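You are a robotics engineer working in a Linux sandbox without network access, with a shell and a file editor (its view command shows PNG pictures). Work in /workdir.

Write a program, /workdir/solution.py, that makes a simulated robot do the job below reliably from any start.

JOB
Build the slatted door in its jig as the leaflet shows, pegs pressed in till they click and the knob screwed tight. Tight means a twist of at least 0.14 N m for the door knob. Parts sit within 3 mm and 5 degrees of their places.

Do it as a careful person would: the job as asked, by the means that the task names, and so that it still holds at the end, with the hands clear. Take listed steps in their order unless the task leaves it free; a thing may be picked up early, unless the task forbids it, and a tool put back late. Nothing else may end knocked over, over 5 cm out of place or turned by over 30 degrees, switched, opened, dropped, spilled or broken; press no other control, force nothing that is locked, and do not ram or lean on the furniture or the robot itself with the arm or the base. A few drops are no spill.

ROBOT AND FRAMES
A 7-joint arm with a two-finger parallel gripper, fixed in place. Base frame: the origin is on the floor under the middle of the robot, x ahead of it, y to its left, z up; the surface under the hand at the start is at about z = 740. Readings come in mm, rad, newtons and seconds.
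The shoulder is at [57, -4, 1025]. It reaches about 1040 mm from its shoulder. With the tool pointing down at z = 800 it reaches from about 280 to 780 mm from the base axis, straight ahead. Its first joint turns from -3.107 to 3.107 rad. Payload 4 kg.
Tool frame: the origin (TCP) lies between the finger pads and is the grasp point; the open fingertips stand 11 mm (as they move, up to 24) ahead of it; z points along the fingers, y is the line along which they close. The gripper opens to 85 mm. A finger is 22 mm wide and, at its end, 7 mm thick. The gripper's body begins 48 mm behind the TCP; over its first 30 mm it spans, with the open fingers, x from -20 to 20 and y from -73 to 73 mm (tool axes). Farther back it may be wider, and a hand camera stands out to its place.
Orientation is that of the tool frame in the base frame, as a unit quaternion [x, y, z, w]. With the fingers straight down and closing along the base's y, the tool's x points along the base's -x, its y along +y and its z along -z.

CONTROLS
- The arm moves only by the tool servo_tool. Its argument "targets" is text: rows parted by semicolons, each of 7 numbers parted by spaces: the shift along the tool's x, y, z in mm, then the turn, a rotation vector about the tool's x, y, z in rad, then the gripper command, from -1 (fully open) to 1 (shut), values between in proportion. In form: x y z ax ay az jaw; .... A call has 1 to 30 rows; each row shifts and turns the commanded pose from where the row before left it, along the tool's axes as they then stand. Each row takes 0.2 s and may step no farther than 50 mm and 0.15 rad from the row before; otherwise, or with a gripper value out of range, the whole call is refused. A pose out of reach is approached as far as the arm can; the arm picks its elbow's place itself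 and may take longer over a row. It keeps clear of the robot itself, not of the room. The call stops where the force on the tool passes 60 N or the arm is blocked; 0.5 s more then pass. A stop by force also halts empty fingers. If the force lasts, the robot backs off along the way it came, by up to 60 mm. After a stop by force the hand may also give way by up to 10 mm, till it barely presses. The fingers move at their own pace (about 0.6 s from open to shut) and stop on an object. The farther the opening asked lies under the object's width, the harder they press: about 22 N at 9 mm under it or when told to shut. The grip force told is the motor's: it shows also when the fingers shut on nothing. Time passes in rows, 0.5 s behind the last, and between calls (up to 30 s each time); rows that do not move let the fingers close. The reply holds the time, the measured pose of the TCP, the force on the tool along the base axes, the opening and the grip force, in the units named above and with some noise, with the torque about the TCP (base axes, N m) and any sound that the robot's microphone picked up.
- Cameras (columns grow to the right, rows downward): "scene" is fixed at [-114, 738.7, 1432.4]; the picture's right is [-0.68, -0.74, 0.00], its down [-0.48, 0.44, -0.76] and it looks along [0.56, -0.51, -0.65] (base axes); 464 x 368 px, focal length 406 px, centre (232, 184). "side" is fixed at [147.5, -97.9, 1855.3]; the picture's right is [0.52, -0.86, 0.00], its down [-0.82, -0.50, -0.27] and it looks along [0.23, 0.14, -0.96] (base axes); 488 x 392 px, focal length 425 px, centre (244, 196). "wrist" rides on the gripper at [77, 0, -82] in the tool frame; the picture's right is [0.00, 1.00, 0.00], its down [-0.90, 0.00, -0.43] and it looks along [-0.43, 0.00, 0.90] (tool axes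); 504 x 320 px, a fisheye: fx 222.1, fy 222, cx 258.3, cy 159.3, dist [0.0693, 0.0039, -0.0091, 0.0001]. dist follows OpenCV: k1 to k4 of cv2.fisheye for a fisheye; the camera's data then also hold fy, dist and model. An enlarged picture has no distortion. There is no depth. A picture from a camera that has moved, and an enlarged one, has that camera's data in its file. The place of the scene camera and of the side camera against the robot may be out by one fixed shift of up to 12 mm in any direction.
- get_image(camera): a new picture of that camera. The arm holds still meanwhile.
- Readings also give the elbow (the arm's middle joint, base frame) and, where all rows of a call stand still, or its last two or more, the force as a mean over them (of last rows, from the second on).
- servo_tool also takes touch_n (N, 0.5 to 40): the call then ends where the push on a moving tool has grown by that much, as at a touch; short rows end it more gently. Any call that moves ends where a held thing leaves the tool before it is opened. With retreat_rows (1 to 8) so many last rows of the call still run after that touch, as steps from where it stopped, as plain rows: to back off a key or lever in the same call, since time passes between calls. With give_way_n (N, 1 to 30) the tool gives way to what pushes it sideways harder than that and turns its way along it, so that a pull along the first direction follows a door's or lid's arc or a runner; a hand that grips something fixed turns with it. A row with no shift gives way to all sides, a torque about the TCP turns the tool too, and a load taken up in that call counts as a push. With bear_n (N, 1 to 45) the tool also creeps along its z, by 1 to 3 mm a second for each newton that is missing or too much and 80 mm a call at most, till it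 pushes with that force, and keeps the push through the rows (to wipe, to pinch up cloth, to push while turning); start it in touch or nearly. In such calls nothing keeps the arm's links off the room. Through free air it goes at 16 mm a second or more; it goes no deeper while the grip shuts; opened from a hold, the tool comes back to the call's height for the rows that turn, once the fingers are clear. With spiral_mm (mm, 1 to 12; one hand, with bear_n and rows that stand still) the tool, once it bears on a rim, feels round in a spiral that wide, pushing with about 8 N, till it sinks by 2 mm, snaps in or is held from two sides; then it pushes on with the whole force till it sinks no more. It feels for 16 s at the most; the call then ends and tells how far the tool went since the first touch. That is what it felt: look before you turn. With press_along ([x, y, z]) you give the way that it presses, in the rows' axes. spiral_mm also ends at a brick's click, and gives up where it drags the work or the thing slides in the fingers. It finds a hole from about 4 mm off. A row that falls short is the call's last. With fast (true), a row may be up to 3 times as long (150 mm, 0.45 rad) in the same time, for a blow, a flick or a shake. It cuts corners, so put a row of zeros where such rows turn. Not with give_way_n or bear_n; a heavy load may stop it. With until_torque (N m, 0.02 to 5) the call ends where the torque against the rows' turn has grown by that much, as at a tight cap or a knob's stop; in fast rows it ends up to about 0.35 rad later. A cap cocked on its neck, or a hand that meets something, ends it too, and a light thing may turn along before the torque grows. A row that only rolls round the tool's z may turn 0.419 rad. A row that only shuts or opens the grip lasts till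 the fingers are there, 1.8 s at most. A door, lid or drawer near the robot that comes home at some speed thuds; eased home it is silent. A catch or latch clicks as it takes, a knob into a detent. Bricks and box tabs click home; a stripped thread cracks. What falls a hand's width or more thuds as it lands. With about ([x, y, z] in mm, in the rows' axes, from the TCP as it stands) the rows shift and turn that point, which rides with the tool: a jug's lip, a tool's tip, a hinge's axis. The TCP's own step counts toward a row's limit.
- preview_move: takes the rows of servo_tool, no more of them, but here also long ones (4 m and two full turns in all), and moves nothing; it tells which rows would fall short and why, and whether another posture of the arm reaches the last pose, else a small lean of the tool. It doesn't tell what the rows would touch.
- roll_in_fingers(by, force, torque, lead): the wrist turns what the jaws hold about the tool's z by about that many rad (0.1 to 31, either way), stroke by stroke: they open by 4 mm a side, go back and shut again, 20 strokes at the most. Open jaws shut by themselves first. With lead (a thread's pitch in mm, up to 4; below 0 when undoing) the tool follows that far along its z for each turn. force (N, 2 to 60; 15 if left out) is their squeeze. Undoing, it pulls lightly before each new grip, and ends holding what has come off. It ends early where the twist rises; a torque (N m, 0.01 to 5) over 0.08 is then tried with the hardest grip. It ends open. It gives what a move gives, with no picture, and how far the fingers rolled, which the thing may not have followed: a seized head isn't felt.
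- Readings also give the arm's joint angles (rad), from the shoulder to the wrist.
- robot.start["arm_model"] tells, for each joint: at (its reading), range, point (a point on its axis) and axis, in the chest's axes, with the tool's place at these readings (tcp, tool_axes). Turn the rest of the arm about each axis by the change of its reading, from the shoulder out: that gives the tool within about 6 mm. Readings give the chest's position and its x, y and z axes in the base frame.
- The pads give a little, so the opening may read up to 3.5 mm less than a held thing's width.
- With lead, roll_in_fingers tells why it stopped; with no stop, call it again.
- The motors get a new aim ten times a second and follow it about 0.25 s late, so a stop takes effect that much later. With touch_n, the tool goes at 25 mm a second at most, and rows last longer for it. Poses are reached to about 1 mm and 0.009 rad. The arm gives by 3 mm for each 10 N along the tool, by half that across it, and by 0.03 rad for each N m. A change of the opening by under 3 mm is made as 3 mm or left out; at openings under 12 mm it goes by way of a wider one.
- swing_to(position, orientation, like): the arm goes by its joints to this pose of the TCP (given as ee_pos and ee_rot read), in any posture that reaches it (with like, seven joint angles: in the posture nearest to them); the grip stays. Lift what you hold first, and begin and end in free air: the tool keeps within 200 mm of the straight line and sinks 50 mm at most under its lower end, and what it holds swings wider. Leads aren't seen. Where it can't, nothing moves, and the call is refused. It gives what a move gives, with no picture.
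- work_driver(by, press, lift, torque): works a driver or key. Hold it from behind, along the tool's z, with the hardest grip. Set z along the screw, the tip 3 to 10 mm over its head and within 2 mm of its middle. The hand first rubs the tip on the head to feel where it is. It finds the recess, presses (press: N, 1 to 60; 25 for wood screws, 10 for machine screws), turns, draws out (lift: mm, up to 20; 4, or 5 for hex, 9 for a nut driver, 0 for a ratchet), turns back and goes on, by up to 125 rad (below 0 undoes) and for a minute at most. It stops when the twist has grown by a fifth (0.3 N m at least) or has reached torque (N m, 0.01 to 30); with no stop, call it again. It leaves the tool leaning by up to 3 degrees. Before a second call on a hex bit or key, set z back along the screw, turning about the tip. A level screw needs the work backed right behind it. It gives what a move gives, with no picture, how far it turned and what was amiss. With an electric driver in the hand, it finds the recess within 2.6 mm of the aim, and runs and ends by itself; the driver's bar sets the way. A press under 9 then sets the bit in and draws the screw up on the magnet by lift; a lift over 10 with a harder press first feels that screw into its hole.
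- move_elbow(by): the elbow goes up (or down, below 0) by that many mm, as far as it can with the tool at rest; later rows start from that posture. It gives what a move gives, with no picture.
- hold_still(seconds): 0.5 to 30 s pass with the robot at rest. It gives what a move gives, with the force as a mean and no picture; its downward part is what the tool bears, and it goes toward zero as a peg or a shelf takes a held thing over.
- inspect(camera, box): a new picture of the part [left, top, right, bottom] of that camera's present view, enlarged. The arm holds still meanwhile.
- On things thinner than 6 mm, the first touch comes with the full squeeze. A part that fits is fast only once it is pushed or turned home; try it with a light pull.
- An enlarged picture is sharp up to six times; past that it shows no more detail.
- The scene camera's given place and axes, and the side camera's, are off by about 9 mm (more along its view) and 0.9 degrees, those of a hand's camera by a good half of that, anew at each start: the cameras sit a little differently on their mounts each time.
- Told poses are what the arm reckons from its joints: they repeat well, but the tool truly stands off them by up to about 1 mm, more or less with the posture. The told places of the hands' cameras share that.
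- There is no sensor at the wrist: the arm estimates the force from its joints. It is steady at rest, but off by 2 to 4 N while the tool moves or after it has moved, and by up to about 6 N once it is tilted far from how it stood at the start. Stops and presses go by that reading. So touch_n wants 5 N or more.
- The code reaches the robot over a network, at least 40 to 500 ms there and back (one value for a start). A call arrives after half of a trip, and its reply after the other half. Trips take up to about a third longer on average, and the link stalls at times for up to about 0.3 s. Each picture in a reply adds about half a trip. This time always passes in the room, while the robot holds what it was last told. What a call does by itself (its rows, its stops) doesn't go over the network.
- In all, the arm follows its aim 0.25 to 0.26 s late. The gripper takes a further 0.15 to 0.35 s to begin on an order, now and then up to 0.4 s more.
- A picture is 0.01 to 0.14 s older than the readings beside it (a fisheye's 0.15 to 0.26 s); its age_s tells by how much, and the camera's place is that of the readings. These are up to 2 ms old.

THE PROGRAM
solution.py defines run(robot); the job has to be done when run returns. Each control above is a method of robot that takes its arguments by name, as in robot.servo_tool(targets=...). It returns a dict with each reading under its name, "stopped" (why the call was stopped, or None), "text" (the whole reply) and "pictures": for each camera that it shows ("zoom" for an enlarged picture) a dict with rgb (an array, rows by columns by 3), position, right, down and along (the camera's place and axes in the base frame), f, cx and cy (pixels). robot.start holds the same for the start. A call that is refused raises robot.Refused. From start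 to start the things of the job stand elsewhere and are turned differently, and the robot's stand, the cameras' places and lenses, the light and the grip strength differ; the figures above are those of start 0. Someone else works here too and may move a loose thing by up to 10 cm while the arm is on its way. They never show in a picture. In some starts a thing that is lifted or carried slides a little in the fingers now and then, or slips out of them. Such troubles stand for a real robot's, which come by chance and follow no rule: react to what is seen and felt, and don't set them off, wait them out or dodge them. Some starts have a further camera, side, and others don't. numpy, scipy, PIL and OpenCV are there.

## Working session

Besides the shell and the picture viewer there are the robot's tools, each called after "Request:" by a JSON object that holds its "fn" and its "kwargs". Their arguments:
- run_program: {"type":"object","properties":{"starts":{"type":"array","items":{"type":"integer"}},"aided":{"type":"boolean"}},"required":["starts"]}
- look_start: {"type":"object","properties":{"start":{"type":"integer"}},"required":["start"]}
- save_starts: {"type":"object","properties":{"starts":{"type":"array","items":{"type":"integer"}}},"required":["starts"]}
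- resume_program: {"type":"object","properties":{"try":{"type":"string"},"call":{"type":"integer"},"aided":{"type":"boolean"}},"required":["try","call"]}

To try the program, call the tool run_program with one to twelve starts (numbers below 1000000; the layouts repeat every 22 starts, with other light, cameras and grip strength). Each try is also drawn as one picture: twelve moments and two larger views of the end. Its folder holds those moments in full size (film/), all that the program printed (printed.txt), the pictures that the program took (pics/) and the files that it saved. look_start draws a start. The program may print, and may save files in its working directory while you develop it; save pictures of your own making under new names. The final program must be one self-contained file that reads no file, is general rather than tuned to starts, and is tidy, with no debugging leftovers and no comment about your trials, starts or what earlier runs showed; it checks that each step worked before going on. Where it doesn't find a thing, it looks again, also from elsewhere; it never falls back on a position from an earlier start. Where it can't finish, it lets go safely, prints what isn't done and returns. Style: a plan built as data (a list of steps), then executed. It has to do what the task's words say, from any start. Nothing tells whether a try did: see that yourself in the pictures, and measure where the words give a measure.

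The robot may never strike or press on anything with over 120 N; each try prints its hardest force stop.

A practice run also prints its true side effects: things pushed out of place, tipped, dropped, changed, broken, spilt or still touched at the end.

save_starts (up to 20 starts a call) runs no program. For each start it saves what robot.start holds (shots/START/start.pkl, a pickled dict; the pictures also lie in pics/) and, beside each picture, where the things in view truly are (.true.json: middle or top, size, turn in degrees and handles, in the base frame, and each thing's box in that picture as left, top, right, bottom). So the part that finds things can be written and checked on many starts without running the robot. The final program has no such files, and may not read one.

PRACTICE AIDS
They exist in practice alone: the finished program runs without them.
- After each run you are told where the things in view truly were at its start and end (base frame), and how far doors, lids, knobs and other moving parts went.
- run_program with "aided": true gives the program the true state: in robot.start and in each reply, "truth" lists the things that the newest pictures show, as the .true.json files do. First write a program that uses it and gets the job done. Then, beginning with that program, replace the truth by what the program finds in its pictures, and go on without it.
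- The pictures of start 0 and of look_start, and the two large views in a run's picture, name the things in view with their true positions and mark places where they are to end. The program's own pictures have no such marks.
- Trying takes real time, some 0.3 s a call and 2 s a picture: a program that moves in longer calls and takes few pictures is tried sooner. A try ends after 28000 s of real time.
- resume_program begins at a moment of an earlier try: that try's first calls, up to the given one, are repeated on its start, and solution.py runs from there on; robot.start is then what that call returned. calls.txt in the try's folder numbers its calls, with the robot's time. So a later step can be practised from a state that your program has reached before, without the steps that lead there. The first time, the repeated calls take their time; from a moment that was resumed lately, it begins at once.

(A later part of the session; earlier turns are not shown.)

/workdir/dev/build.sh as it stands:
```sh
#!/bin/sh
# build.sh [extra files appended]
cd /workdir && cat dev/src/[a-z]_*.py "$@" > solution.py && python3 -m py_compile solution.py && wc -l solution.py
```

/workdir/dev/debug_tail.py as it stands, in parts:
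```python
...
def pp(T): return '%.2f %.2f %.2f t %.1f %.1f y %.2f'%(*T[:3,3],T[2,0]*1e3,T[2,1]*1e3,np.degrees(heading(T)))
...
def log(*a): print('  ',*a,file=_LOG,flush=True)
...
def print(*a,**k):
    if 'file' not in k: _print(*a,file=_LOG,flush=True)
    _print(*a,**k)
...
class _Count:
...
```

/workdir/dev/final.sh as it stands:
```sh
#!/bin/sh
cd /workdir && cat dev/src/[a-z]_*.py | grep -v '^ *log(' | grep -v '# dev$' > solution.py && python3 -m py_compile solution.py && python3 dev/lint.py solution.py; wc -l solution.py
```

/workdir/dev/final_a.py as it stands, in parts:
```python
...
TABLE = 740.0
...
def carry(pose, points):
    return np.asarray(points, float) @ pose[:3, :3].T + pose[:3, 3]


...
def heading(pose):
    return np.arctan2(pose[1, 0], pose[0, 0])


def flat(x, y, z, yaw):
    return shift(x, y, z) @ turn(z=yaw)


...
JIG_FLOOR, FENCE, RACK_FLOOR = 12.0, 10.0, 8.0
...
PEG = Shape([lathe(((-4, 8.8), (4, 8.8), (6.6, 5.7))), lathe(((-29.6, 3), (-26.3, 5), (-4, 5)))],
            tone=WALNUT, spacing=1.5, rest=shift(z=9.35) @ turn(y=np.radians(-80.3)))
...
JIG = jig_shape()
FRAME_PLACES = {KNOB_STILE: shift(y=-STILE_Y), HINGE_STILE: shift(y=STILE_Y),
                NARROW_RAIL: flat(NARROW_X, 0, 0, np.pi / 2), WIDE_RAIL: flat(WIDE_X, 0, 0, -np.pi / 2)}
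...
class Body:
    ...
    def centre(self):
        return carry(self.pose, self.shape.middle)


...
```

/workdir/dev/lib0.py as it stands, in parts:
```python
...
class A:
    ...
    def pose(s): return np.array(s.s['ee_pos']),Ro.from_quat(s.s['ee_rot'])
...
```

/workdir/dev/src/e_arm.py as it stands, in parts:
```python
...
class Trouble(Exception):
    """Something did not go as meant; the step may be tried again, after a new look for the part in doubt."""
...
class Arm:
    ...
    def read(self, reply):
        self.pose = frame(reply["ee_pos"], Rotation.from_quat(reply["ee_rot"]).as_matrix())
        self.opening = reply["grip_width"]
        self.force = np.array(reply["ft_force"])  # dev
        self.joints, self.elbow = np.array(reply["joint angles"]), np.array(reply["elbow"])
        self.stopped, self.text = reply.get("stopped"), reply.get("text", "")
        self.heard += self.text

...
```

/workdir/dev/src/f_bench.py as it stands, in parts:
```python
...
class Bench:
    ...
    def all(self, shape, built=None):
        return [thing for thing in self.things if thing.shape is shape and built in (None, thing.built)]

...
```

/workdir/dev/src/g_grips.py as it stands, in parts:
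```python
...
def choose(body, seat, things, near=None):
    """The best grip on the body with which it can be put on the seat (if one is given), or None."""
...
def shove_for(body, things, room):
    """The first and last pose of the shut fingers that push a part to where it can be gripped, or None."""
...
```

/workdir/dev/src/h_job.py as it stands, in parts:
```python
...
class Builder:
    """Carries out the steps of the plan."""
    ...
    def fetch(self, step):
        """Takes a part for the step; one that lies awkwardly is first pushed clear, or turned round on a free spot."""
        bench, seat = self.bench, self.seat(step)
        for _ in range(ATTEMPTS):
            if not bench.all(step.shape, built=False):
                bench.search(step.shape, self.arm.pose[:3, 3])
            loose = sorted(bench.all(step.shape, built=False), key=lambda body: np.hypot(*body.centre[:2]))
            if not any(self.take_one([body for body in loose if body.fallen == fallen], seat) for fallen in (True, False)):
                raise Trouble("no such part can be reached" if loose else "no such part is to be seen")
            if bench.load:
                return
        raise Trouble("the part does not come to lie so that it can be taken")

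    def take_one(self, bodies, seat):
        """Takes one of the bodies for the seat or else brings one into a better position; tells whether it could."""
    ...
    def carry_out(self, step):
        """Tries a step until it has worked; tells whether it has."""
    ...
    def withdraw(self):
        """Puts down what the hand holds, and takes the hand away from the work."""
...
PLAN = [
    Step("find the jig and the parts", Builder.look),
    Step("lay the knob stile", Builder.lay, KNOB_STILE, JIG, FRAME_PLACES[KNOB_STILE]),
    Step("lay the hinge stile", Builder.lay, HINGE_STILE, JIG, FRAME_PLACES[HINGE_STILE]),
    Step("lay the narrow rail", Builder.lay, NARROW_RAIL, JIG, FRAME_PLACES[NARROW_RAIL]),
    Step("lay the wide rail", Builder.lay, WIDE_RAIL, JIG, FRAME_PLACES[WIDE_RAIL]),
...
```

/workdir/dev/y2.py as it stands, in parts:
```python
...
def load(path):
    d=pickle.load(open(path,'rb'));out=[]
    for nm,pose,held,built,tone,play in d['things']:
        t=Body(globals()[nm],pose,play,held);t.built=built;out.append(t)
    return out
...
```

```bash
cd /workdir; cp -r dev/src dev/src_033; python3 - <<'EOF'
p='dev/src/h_job.py';s=open(p).read()
old='''            loose = sorted(bench.all(step.shape, built=False), key=lambda body: np.hypot(*body.centre[:2]))
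            if not any(self.take_one([body for body in loose if body.fallen == fallen], seat) for fallen in (True, False)):
                raise Trouble("no such part can be reached" if loose else "no such part is to be seen")
'''
new='''            loose = bench.all(step.shape, built=False)
            if not loose:
                raise Trouble("no such part is to be seen")
            ranked = sorted(loose, key=lambda body: np.hypot(*body.centre[:2]))
            if not any(self.take_one([body for body in ranked if body.fallen == fallen], seat) for fallen in (True, False)):
                raise Trouble("no such part can be reached as it seems to lie", loose[0])
'''
assert old in s;open(p,'w').write(s.replace(old,new))
EOF
cat > dev/y4.py <<'EOF'
exec(open('/workdir/dev/y2.py').read().split("things=load")[0])
things=load('/tmp/s69.pkl')
room=ConvexHull(np.vstack([carry(t.pose,t.shape.corners)[:,:2] for t in things])).equations
jig=[t for t in things if t.shape is JIG][0]
jig.pose=flat(*jig.pose[:2,3],TABLE+JIG_FLOOR,heading(jig.pose))
for t in things:
    if t.shape in FRAME_PLACES: t.pose=jig.pose@FRAME_PLACES[t.shape]
peg=min([t for t in things if t.shape is PEG],key=lambda t:np.linalg.norm(t.centre-(487,115,749)))
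for x,y,yaw in ((466.2,110.6,16),(466.2,109.6,16),(466.2,108.6,20),(466.2,107.6,25),(477.6,94.1,67)):
    peg.pose=flat(x,y,TABLE,np.radians(yaw))@PEG.rest
    c=choose(peg,None,things);print(pp(peg.pose),c and c.merit,shove_for(peg,things,room) is not None)
EOF
python3 dev/y4.py
```

```text
466.20 110.60 749.35 t 985.7 0.0 y 16.00 2.6158339776842703 True
466.20 109.60 749.35 t 985.7 0.0 y 16.00 2.612872595686527 True
466.20 108.60 749.35 t 985.7 0.0 y 20.00 0.6484338451499396 True
466.20 107.60 749.35 t 985.7 0.0 y 25.00 None False
477.60 94.10 749.35 t 985.7 0.0 y 67.00 None False
```

```bash
cd /workdir; cat > dev/t_wrong.py <<'EOF'
def run(robot):
    cv2.setNumThreads(1)
    side='side' in robot.start['pictures'];x0=robot.start['ee_pos'][0]
    robot=_Count(robot);b=Builder(robot)
    import os
    mode=int(_re.findall(r'\d+',os.getcwd())[-1])%2 if _re.findall(r'\d+',os.getcwd()) else 0
    mode=int(robot.start['pictures']['wrist']['rgb'].sum())%2
    for n,step in enumerate(PLAN[:9]):
        if not b.carry_out(step): break
        if n==0:
            peg=min(b.bench.all(PEG),key=lambda t:np.linalg.norm(t.centre-(487,115,749)))
            log('CORRUPT',mode,pp(peg.pose))
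            peg.pose=(flat(*(peg.pose[:2,3]+(-10,-19.3)),TABLE,np.radians(67)) if mode else flat(407,1013,TABLE,2))@PEG.rest
    b.withdraw();log('END')
EOF
dev/build.sh dev/debug_tail.py dev/t_wrong.py
```

```text
1973 solution.py
```

Request:
{"fn": "run_program", "kwargs": {"starts": [69,47,25,3]}}

```text
start 69: the program ran to its end; ended at 446 s after 216 calls; force stops 0; side effects: none; picture: runs/036_start69/film.png
truly, at the start (base frame, mm): knob stile middle [490.0, 175.0, 761.0], turned -4.0 degrees; hinge stile middle [473.0, 251.0, 760.0], turned 0.0 degrees; narrow door rail middle [424.0, 322.0, 755.0], turned -88.0 degrees; wide door rail middle [480.0, 483.0, 755.0], turned 111.0 degrees; door slat middle [610.0, -297.0, 762.0], turned -158.0 degrees; door slat middle [610.0, -332.0, 762.0], turned -158.0 degrees; door slat middle [611.0, -367.0, 762.0], turned -157.0 degrees; door slat middle [611.0, -402.0, 762.0], turned -157.0 degrees; door slat middle [612.0, -437.0, 762.0], turned -157.0 degrees; door slat middle [612.0, -472.0, 762.0], turned -157.0 degrees; door slat middle [613.0, -507.0, 762.0], turned -157.0 degrees; cover strip middle [335.0, -480.0, 745.0], turned 108.0 degrees; cover strip middle [308.0, -265.0, 745.0], turned -96.0 degrees; walnut peg middle [747.0, 372.0, 747.0], turned -2.0 degrees; walnut peg middle [667.0, 294.0, 747.0], turned 69.0 degrees; walnut peg middle [648.0, 458.0, 747.0], turned 31.0 degrees
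truly, at the end (base frame, mm): knob stile middle [396.0, -55.0, 773.0], turned -90.0 degrees; hinge stile middle [573.0, -55.0, 772.0], turned -90.0 degrees; narrow door rail middle [484.0, 66.0, 767.0], turned 90.0 degrees; wide door rail middle [483.0, -171.0, 767.0], turned 90.0 degrees; door slat middle [610.0, -297.0, 762.0], turned -158.0 degrees; door slat middle [610.0, -332.0, 762.0], turned -158.0 degrees; door slat middle [611.0, -367.0, 762.0], turned -157.0 degrees; door slat middle [611.0, -402.0, 762.0], turned -157.0 degrees; door slat middle [612.0, -437.0, 762.0], turned -157.0 degrees; door slat middle [612.0, -472.0, 762.0], turned -157.0 degrees; door slat middle [613.0, -507.0, 762.0], turned -157.0 degrees; cover strip middle [335.0, -480.0, 745.0], turned 108.0 degrees; cover strip middle [308.0, -265.0, 745.0], turned -96.0 degrees; walnut peg middle [570.0, -171.0, 774.0], turned -75.0 degrees; walnut peg middle [397.0, 66.0, 774.0], turned -40.0 degrees; walnut peg middle [570.0, 66.0, 774.0], turned -72.0 degrees

start 47: the program ran to its end; ended at 569 s after 264 calls; force stops 0; side effects: none; picture: runs/036_start47/film.png
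truly, at the start (base frame, mm): knob stile middle [490.0, 175.0, 761.0], turned -4.0 degrees; hinge stile middle [473.0, 251.0, 760.0], turned 0.0 degrees; narrow door rail middle [424.0, 322.0, 755.0], turned -88.0 degrees; wide door rail middle [480.0, 483.0, 755.0], turned 111.0 degrees; door slat middle [610.0, -296.0, 762.0], turned -158.0 degrees; door slat middle [611.0, -331.0, 762.0], turned -158.0 degrees; door slat middle [611.0, -366.0, 762.0], turned -157.0 degrees; door slat middle [611.0, -401.0, 762.0], turned -157.0 degrees; door slat middle [612.0, -436.0, 762.0], turned -157.0 degrees; door slat middle [612.0, -471.0, 762.0], turned -157.0 degrees; door slat middle [613.0, -506.0, 762.0], turned -157.0 degrees; cover strip middle [335.0, -480.0, 745.0], turned 108.0 degrees; cover strip middle [308.0, -265.0, 745.0], turned -96.0 degrees; walnut peg middle [747.0, 372.0, 747.0], turned -2.0 degrees; walnut peg middle [666.0, 295.0, 747.0], turned 69.0 degrees; walnut peg middle [648.0, 458.0, 747.0], turned 31.0 degrees
truly, at the end (base frame, mm): knob stile middle [396.0, -55.0, 773.0], turned -90.0 degrees; hinge stile middle [573.0, -55.0, 772.0], turned -90.0 degrees; narrow door rail middle [483.0, 66.0, 767.0], turned -90.0 degrees; wide door rail middle [483.0, -171.0, 767.0], turned 90.0 degrees; door slat middle [610.0, -296.0, 762.0], turned -158.0 degrees; door slat middle [611.0, -331.0, 762.0], turned -158.0 degrees; door slat middle [611.0, -366.0, 762.0], turned -157.0 degrees; door slat middle [611.0, -401.0, 762.0], turned -157.0 degrees; door slat middle [612.0, -436.0, 762.0], turned -157.0 degrees; door slat middle [612.0, -471.0, 762.0], turned -157.0 degrees; door slat middle [613.0, -506.0, 762.0], turned -157.0 degrees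; cover strip middle [335.0, -480.0, 745.0], turned 108.0 degrees; cover strip middle [308.0, -265.0, 745.0], turned -96.0 degrees; walnut peg middle [570.0, -171.0, 774.0], turned -63.0 degrees; walnut peg middle [396.0, 66.0, 774.0], turned -41.0 degrees; walnut peg middle [570.0, 66.0, 774.0], turned -71.0 degrees
press in peg 4: no such part can be reached as it seems to lie

start 25: the program ran to its end; ended at 579 s after 260 calls; force stops 0; side effects: none; picture: runs/036_start25/film.png
truly, at the start (base frame, mm): knob stile middle [490.0, 175.0, 761.0], turned -4.0 degrees; hinge stile middle [473.0, 251.0, 760.0], turned 0.0 degrees; narrow door rail middle [424.0, 322.0, 755.0], turned -88.0 degrees; wide door rail middle [480.0, 483.0, 755.0], turned 111.0 degrees; door slat middle [610.0, -296.0, 762.0], turned -158.0 degrees; door slat middle [611.0, -331.0, 762.0], turned -158.0 degrees; door slat middle [611.0, -366.0, 762.0], turned -157.0 degrees; door slat middle [611.0, -401.0, 762.0], turned -157.0 degrees; door slat middle [612.0, -436.0, 762.0], turned -157.0 degrees; door slat middle [612.0, -471.0, 762.0], turned -157.0 degrees; door slat middle [613.0, -506.0, 762.0], turned -157.0 degrees; cover strip middle [335.0, -480.0, 745.0], turned 108.0 degrees; cover strip middle [308.0, -265.0, 745.0], turned -96.0 degrees; walnut peg middle [747.0, 372.0, 747.0], turned -2.0 degrees; walnut peg middle [666.0, 295.0, 747.0], turned 69.0 degrees; walnut peg middle [648.0, 458.0, 747.0], turned 31.0 degrees
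truly, at the end (base frame, mm): knob stile middle [396.0, -55.0, 773.0], turned -90.0 degrees; hinge stile middle [573.0, -55.0, 772.0], turned -90.0 degrees; narrow door rail middle [483.0, 66.0, 767.0], turned 90.0 degrees; wide door rail middle [483.0, -171.0, 767.0], turned 90.0 degrees; door slat middle [610.0, -296.0, 762.0], turned -158.0 degrees; door slat middle [611.0, -331.0, 762.0], turned -158.0 degrees; door slat middle [611.0, -366.0, 762.0], turned -157.0 degrees; door slat middle [611.0, -401.0, 762.0], turned -157.0 degrees; door slat middle [612.0, -436.0, 762.0], turned -157.0 degrees; door slat middle [612.0, -471.0, 762.0], turned -157.0 degrees; door slat middle [613.0, -506.0, 762.0], turned -157.0 degrees; cover strip middle [335.0, -480.0, 745.0], turned 108.0 degrees; cover strip middle [308.0, -265.0, 745.0], turned -96.0 degrees; walnut peg middle [396.0, -171.0, 774.0], turned -42.0 degrees; walnut peg middle [396.0, 66.0, 774.0], turned -41.0 degrees; walnut peg middle [570.0, 66.0, 774.0], turned -71.0 degrees
lay the narrow rail: the arm stopped short (stopped in row 7: the held thing left the tool; the commanded pose is now the measured one)
press in peg 3: the arm stopped short (stopped in row 7: the held thing left the tool; the commanded pose is now the measured one)

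start 3: the program ran to its end; ended at 510 s after 235 calls; force stops 0; side effects: none; picture: runs/036_start3/film.png
truly, at the start (base frame, mm): knob stile middle [490.0, 175.0, 761.0], turned -4.0 degrees; hinge stile middle [473.0, 251.0, 760.0], turned 0.0 degrees; narrow door rail middle [424.0, 322.0, 755.0], turned -88.0 degrees; wide door rail middle [480.0, 483.0, 755.0], turned 111.0 degrees; door slat middle [610.0, -296.0, 762.0], turned -158.0 degrees; door slat middle [611.0, -331.0, 762.0], turned -158.0 degrees; door slat middle [611.0, -366.0, 762.0], turned -157.0 degrees; door slat middle [611.0, -401.0, 762.0], turned -157.0 degrees; door slat middle [612.0, -436.0, 762.0], turned -157.0 degrees; door slat middle [612.0, -471.0, 762.0], turned -157.0 degrees; door slat middle [613.0, -506.0, 762.0], turned -157.0 degrees; cover strip middle [335.0, -480.0, 745.0], turned 108.0 degrees; cover strip middle [308.0, -265.0, 745.0], turned -96.0 degrees; walnut peg middle [747.0, 372.0, 747.0], turned -2.0 degrees; walnut peg middle [666.0, 295.0, 747.0], turned 69.0 degrees; walnut peg middle [648.0, 458.0, 747.0], turned 31.0 degrees
truly, at the end (base frame, mm): knob stile middle [396.0, -55.0, 773.0], turned -90.0 degrees; hinge stile middle [573.0, -55.0, 772.0], turned -90.0 degrees; narrow door rail middle [483.0, 66.0, 767.0], turned 90.0 degrees; wide door rail middle [483.0, -171.0, 767.0], turned 90.0 degrees; door slat middle [610.0, -296.0, 762.0], turned -158.0 degrees; door slat middle [611.0, -331.0, 762.0], turned -158.0 degrees; door slat middle [611.0, -366.0, 762.0], turned -157.0 degrees; door slat middle [611.0, -401.0, 762.0], turned -157.0 degrees; door slat middle [612.0, -436.0, 762.0], turned -157.0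 degrees; door slat middle [612.0, -471.0, 762.0], turned -157.0 degrees; door slat middle [613.0, -506.0, 762.0], turned -157.0 degrees; cover strip middle [335.0, -480.0, 745.0], turned 108.0 degrees; cover strip middle [308.0, -265.0, 745.0], turned -96.0 degrees; walnut peg middle [570.0, -171.0, 774.0], turned -78.0 degrees; walnut peg middle [396.0, 66.0, 774.0], turned -42.0 degrees; walnut peg middle [570.0, 66.0, 774.0], turned -71.0 degrees
press in peg 4: no such part can be reached as it seems to lie
```

```bash
cd /workdir; for s in 69 47 25 3; do echo "== $s"; sed -n '/CORRUPT/,$p' runs/036_start$s/log.txt | grep -E 'CORRUPT|spot PEG|choice|snap|fallen|search|peg|rail|END|shove|found|confirm' | grep -v '^   choice 1[01]' | cut -c1-190; done
```

```text
== 69
   CORRUPT 1 488.20 115.47 749.34 t 985.7 0.0 y 179.74
   spot PEG 24 1.00/84 [0.1 0.7 0.6 | -1 -0 -0]
   [239.0] [397.0, 66.9, 816.2] 0.0 heard: snap | stopped in row 27: TOUCH
   spot PEG 30 0.98/92 [0.1 0.2 1.1 | 1 -0 0]
   [281.4] [570.8, 67.5, 816.0] 0.0 heard: snap
   spot PEG 36 0.99/83 [0.2 -0.6 0.0 | -5 -0 -1]
   choice 6.6 [37.15  7.    0.  ] stance [777.8    0.5  766.87   0.06  -0.31   3.33] q [ 0.47  1.19  0.    0.76 -0.09  0.87  0.26]
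   fallen PEG [37, 38, 39] 0.97 [355.41 320.11 747.76] up [-0.97 -0.19  0.15] 0.97 [355.39 320.11 747.74] up [-0.98  0.13  0.15]
   confirm PEG [0.23 0.51 0.  ] [26. 18.  0.] [-0.1 -5.1 0.9 | 30 -0 5]
   confirm PEG [1.   1.   0.94] [90. 82. 86.] [-0.1 -0.0 0.0 | 0 0 0]
   found PEG 0.86 488.70 114.70 749.43 t 985.7 0.0 y 179.59
   search [37, 38, 39] missing []
   spot PEG 40 0.96/57 [-0.3 -0.3 1.3 | 11 -5 -2]
   [364.2] [571.4, -171.4, 815.9] 0.0 heard: snap
   spot PEG 46 0.87/82 [0.3 -0.3 -0.5 | -7 -0 -1]
   choice 5.6 [37.15  7.    0.  ] stance [434.35   0.28 765.12  -0.     0.     4.42] q [0.28 0.71 0.   1.9  0.   0.54 1.27]
   fallen PEG [47, 48, 49] 0.99 [354.78 320.5  748.09] up [-0.96 -0.23  0.17] 0.99 [354.78 320.5  748.07] up [-0.98 -0.14  0.17]
   confirm PEG [0.97 1.   1.  ] [82. 82. 91.] [-0.2 -0.0 0.0 | -1 0 0]
   search [47, 48, 49] missing []
   spot PEG 50 1.00/83 [-0.5 0.1 0.6 | -2 6 0]
   [441.7] [395.9, -171.6, 816.2] 0.0 heard: snap | stopped in row 27: TOUCH
   END
== 47
   CORRUPT 0 488.63 114.89 749.45 t 985.7 0.0 y 179.22
   spot PEG 24 0.99/84 [0.2 -0.1 0.1 | -2 -0 -0]
   [239.7] [396.2, 66.1, 816.3] 0.0 heard: snap | stopped in row 27: TOUCH
   spot PEG 30 0.99/88 [0.2 0.2 0.4 | -7 -0 -1]
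   [286.2] [570.4, 66.2, 816.3] 0.0 heard: snap
   spot PEG 36 0.93/83 [0.1 -0.3 0.8 | -4 -0 -1]
   choice 6.6 [37.15  7.    0.  ] stance [778.     0.49 766.74   0.06  -0.31   3.33] q [ 0.47  1.2   0.    0.76 -0.09  0.87  0.26]
   fallen PEG [37, 38, 39] 0.97 [354.74 319.46 747.18] up [-0.9  -0.4   0.15] 0.97 [354.73 319.47 747.14] up [-0.95  0.29  0.14]
   confirm PEG [0.99 0.98 0.93] [88. 85. 83.] [0.1 0.0 -0.0 | 1 0 0]
   search [37, 38, 39] missing []
   spot PEG 40 0.94/53 [-0.2 -0.4 1.2 | 10 -4 -1]
   [370.9] [570.8, -172.0, 816.1] 0.0 heard: snap
press in peg 4: no such part can be reached as it seems to lie
   fallen PEG [46, 47, 48] 0.47 [384.1  917.28 777.12] up [-0.91  0.04 -0.42] 0.41 [371.59 890.79 794.36] up [-0.88 -0.09 -0.47]
   search [46, 47, 48] missing ['PEG']
   confirm STRIP [0.   0.   0.   1.   1.   0.97] [  0.   0.   0.  87. 169. 100.] [-0.5 -0.3 -0.1 | 0 0 1]
   confirm SLAT [0.   0.   0.   0.97 0.93 0.  ] [  0.   0.   0. 176. 176.   0.] [0.5 -0.3 -0.0 | -0 -0 1]
   confirm SLAT [0.   0.   0.   0.99 0.93 0.  ] [  0.   0.   0. 176. 103.   0.] [-0.3 0.2 0.1 | -0 0 -0]
   confirm SLAT [0.   0.   0.   1.   0.94 0.  ] [  0.   0.   0. 176. 176.   0.] [-0.2 0.3 -0.0 | 0 0 1]
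   confirm STRIP [0.   0.   0.   0.95 1.   0.88] [  0.   0.   0.  88. 122. 185.] [-0.7 -0.2 -0.0 | -0 0 1]
   confirm SLAT [0.   0.   0.   0.98 0.95 1.  ] [  0.   0.   0. 176. 101.   9.] [-0.0 0.2 0.1 | 0 0 1]
   confirm SLAT [0.   0.   0.   0.98 0.96 0.86] [  0.   0.   0. 176. 163.  24.] [-0.1 -0.2 0.1 | 0 -0 0]
   confirm SLAT [0.   0.   0.   0.99 0.92 0.73] [  0.   0.   0. 176. 176.  17.] [-0.2 0.2 0.1 | 0 0 1]
   confirm SLAT [0.   0.   0.   0.99 0.94 0.75] [  0.   0.   0. 176. 176.  20.] [-0.4 0.3 0.0 | 0 -0 1]
   confirm BLOCK [0.   0.92 0.99 0.   0.   0.  ] [  0. 204. 205.   0.   0.   0.] [-0.1 0.1 -0.2 | -0 -0 -1]
   confirm LEAFLET [0. 1. 1. 1. 1. 0.] [ 0.  9. 83. 88. 15.  0.] [0.0 -0.5 0.2 | 0 -0 -0]
   confirm KNOB [0.   0.   0.86 1.   1.   0.98] [ 0.  0. 33. 78. 78. 39.] [-0.2 -0.5 0.1 | 0 0 -13]
   search [49, 50, 51, 52, 53, 54] missing ['PEG']
   fallen PEG [55, 56, 57]
   search [55, 56, 57] missing ['PEG']
   fallen PEG [58, 59, 60] 0.05 [647.75 330.92 754.27] up [-0.98 -0.09  0.17] 0.03 [585.52 393.37 752.43] up [-0.84 -0.07 -0.54]
   confirm BLOCK [0.95 0.99 1.  ] [208. 166. 196.] [0.2 -0.0 -0.3 | -1 1 0]
   search [58, 59, 60] missing ['PEG']
   fallen PEG [61, 62, 63] 0.78 [478.08 111.64 747.14] up [-1.    0.05  0.05] 0.77 [479.34 110.58 746.37] up [-1.    0.05  0.05]
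   search [61, 62, 63] missing []
   spot PEG 64 0.94/72 [-0.1 2.6 -0.3 | 70 -3 -3]
   choice 5.6 [36.56  7.    0.  ] stance [435.6    0.28 765.07  -0.     0.     4.34] q [0.28 0.71 0.   1.89 0.   0.54 1.2 ]
   fallen PEG [65, 66, 67] 0.96 [473.06 247.11 747.57] up [-0.94 -0.3   0.15] 0.95 [473.06 247.1  747.56] up [-0.99 -0.03  0.15]
   confirm BLOCK [0.97 0.93 0.92] [208.  53. 207.] [-0.2 0.5 -0.0 | -1 0 -0]
   confirm PEG [1.   0.97 0.88] [87. 91. 83.] [-0.0 0.0 -0.0 | -2 -1 0]
   search [65, 66, 67] missing []
   spot PEG 68 0.99/84 [-0.4 -0.2 1.1 | -6 0 1]
   [564.9] [395.4, -171.8, 816.0] 0.0 heard: snap | stopped in row 28: TOUCH
   END
== 25
   CORRUPT 1 488.42 115.18 749.20 t 985.7 0.0 y 179.94
lay the narrow rail: the arm stopped short (stopped in row 7: the held thing left the tool; the commanded pose is now the measured one)
   fallen NARROW_RAIL [17, 18, 19] 0.99 [422.64 321.17 754.97] up [ 0.   -0.01  1.  ] 0.99 [422.64 321.17 754.97] up [-0.    0.01  1.  ]
   confirm BLOCK [0.99 0.99 0.92] [202. 138. 107.] [-0.2 -1.0 -0.2 | 1 1 -4]
   confirm WIDE_RAIL [1. 1. 1.] [190. 153. 262.] [-0.0 -0.2 -0.2 | 0 0 -2]
   confirm PEG [0.16 0.53 0.  ] [26. 33.  0.] [-0.1 -5.6 1.0 | 126 -0 21]
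   confirm NARROW_RAIL [1.   0.96 1.  ] [237. 241. 256.] [-0.0 0.0 -0.2 | -0 -0 0]
   found PEG 0.86 488.06 114.11 749.38 t 985.7 0.0 y -179.56
   search [17, 18, 19] missing []
   spot PEG 28 1.00/83 [0.2 0.2 -0.0 | -5 -0 -1]
   [308.9] [396.7, 65.5, 815.9] 0.0 heard: snap | stopped in row 27: TOUCH
   spot PEG 34 0.98/89 [0.2 0.5 0.4 | -0 -0 -0]
   [350.9] [570.9, 65.6, 816.1] 0.0 heard: snap
   spot PEG 40 0.97/51 [-0.0 -1.4 0.9 | 1 -0 0]
   choice 5.6 [37.15  7.    0.  ] stance [435.1    0.28 764.99   0.    -0.     1.3 ] q [ 0.28  0.71  0.    1.89 -0.    0.54 -1.84]
   fallen PEG [41, 42, 43] 0.97 [352.95 320.31 747.58] up [-0.97  0.19  0.15] 0.97 [352.95 320.29 747.58] up [-0.99  0.06  0.15]
   confirm PEG [0.92 0.97 1.  ] [83. 90. 89.] [-0.0 0.0 0.0 | 0 0 -0]
   search [41, 42, 43] missing []
   spot PEG 44 0.95/52 [-0.2 0.2 1.0 | -3 -3 0]
press in peg 3: the arm stopped short (stopped in row 7: the held thing left the tool; the commanded pose is now the measured one)
   fallen PEG [45, 46, 47] 0.97 [392.31 306.54 747.  ] up [-0.98  0.12  0.16] 0.96 [392.34 306.53 747.  ] up [-0.99 -0.05  0.15]
   confirm BLOCK [0.99 0.91 0.93] [208.  53. 178.] [0.2 -0.1 -0.1 | 1 0 2]
   confirm PEG [0.91 1.   1.  ] [72. 88. 85.] [0.2 -0.0 0.0 | -1 -0 0]
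   search [45, 46, 47] missing []
   spot PEG 48 0.96/53 [-0.3 0.5 1.2 | 1 -5 0]
   [475.8] [570.8, -171.5, 816.2] 0.0 heard: snap
   spot PEG 54 0.99/84 [0.1 0.0 0.6 | -5 -0 -1]
   choice 6.6 [37.15  7.    0.  ] stance [777.88   0.5  766.79   0.06  -0.31   3.33] q [ 0.47  1.2   0.    0.76 -0.09  0.87  0.26]
   fallen PEG [55, 56, 57] 0.95 [474.55 249.09 747.66] up [-0.99 -0.04  0.16] 0.95 [474.55 249.11 747.69] up [-0.98 -0.1   0.16]
   confirm BLOCK [1.   0.89 0.92] [208.  57. 207.] [0.3 0.5 -0.1 | 1 -0 -0]
   confirm PEG [1.   0.98 0.89] [87. 83. 82.] [-0.1 0.0 0.0 | 0 0 -0]
   search [55, 56, 57] missing []
   spot PEG 58 1.00/83 [-0.4 -0.5 0.9 | 8 3 -1]
   [573.1] [396.2, -171.4, 816.4] 0.0 heard: snap | stopped in row 27: TOUCH
   END
== 3
   CORRUPT 1 466.31 112.00 749.28 t 985.7 0.0 y 20.54
   spot PEG 24 0.99/83 [-0.0 -0.0 0.7 | -0 -0 -0]
   [248.8] [394.6, 67.3, 816.1] 0.0 heard: snap | stopped in row 27: TOUCH
   spot PEG 30 0.98/91 [0.2 -0.2 0.3 | 5 -0 1]
   [293.0] [569.9, 66.4, 815.8] 0.0 heard: snap
   spot PEG 36 0.94/84 [0.2 0.1 -0.2 | -8 -0 -1]
   choice 6.6 [37.15  7.    0.  ] stance [776.99   0.5  766.7    0.06  -0.31   3.33] q [ 0.47  1.19  0.    0.77 -0.09  0.87  0.26]
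   fallen PEG [37, 38, 39] 0.97 [353.47 319.42 749.92] up [-0.97 -0.15  0.16] 0.96 [353.47 319.44 749.88] up [-0.99  0.05  0.16]
   confirm PEG [1.   0.99 0.89] [86. 85. 81.] [0.0 -0.0 0.0 | 2 1 -0]
   search [37, 38, 39] missing []
   spot PEG 40 0.97/52 [0.6 -0.1 3.0 | 13 -6 -2]
   [380.8] [570.1, -170.3, 815.8] 0.0 heard: snap
press in peg 4: no such part can be reached as it seems to lie
   fallen PEG [46, 47, 48] 0.86 [475.57 115.18 750.24] up [-0.99  0.01  0.17] 0.85 [475.58 115.18 750.26] up [-0.98 -0.12  0.17]
   confirm PEG [0.91 0.87 0.89] [70. 87. 49.] [-0.0 -0.0 0.0 | 0 -0 -0]
   search [46, 47, 48] missing []
   spot PEG 49 0.97/51 [0.1 -1.0 0.2 | -6 3 1]
   choice 5.7 [37.14  7.    0.  ] stance [432.97   0.28 767.65   0.    -0.     1.29] q [ 0.28  0.7   0.    1.9  -0.    0.54 -1.85]
   fallen PEG [50, 51, 52] 0.96 [470.76 245.72 749.93] up [-0.94  0.29  0.16] 0.96 [470.76 245.72 749.92] up [-0.99 -0.04  0.16]
   confirm BLOCK [0.97 0.93 0.89] [208.  55. 206.] [-0.3 -0.5 0.1 | 1 0 -0]
   confirm PEG [1.   0.97 0.91] [87. 83. 83.] [-0.8 0.3 0.2 | 1 2 0]
   search [50, 51, 52] missing []
   spot PEG 53 1.00/83 [-0.7 -0.1 -0.1 | 7 2 -1]
   [505.1] [396.0, -170.3, 815.4] 0.0 heard: snap
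   END
```

```bash
cd /workdir; dev/final.sh; cp solution.py dev/final_b.py; diff dev/final_a.py dev/final_b.py; grep -n 'log(\|# dev\|open(\|pickle\|truth' solution.py; sed -n 1,30p solution.py
```

```text
undefined {}
unused ['_', 'run']
attrs never read ['doubted']
look unused locals {'step'}
join unused locals {'step'}
longest 125
1861 solution.py
1459,1461c1459,1464
<             loose = sorted(bench.all(step.shape, built=False), key=lambda body: np.hypot(*body.centre[:2]))
<             if not any(self.take_one([body for body in loose if body.fallen == fallen], seat) for fallen in (True, False)):
<                 raise Trouble("no such part can be reached" if loose else "no such part is to be seen")
---
>             loose = bench.all(step.shape, built=False)
>             if not loose:
>                 raise Trouble("no such part is to be seen")
>             ranked = sorted(loose, key=lambda body: np.hypot(*body.centre[:2]))
>             if not any(self.take_one([body for body in ranked if body.fallen == fallen], seat) for fallen in (True, False)):
>                 raise Trouble("no such part can be reached as it seems to lie", loose[0])
337:            ratio = np.log(cv2.GaussianBlur(self.rgb, (0, 0), 0.7) + 4) @ np.float32((1, -1, 0))
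"""Builds the slatted door in its jig.

Every thing on the table has a model made of convex pieces.  The wrist camera is calibrated against
the fingers and the parts, and the models are fitted to the edges in its pictures.  The same models
tell which grips and ways are clear.  The job itself is the list PLAN near the end of this file.
Lengths are in mm, angles in rad and forces in N.
"""
from collections import namedtuple
from functools import lru_cache
from itertools import cycle, product

import cv2
import numpy as np
from scipy.spatial import ConvexHull
from scipy.spatial.transform import Rotation

# ---------------------------------------------------------------- geometry

UP = np.array([0.0, 0.0, 1.0])
TABLE = 740.0
HALF_TURNS, ANY_TURN = (0, np.pi), np.arange(12) * np.pi / 6


def unit(v):
    return v / np.maximum(np.linalg.norm(v, axis=-1, keepdims=True), 1e-9)


def dot(a, b):
    return (a * b).sum(-1)
```

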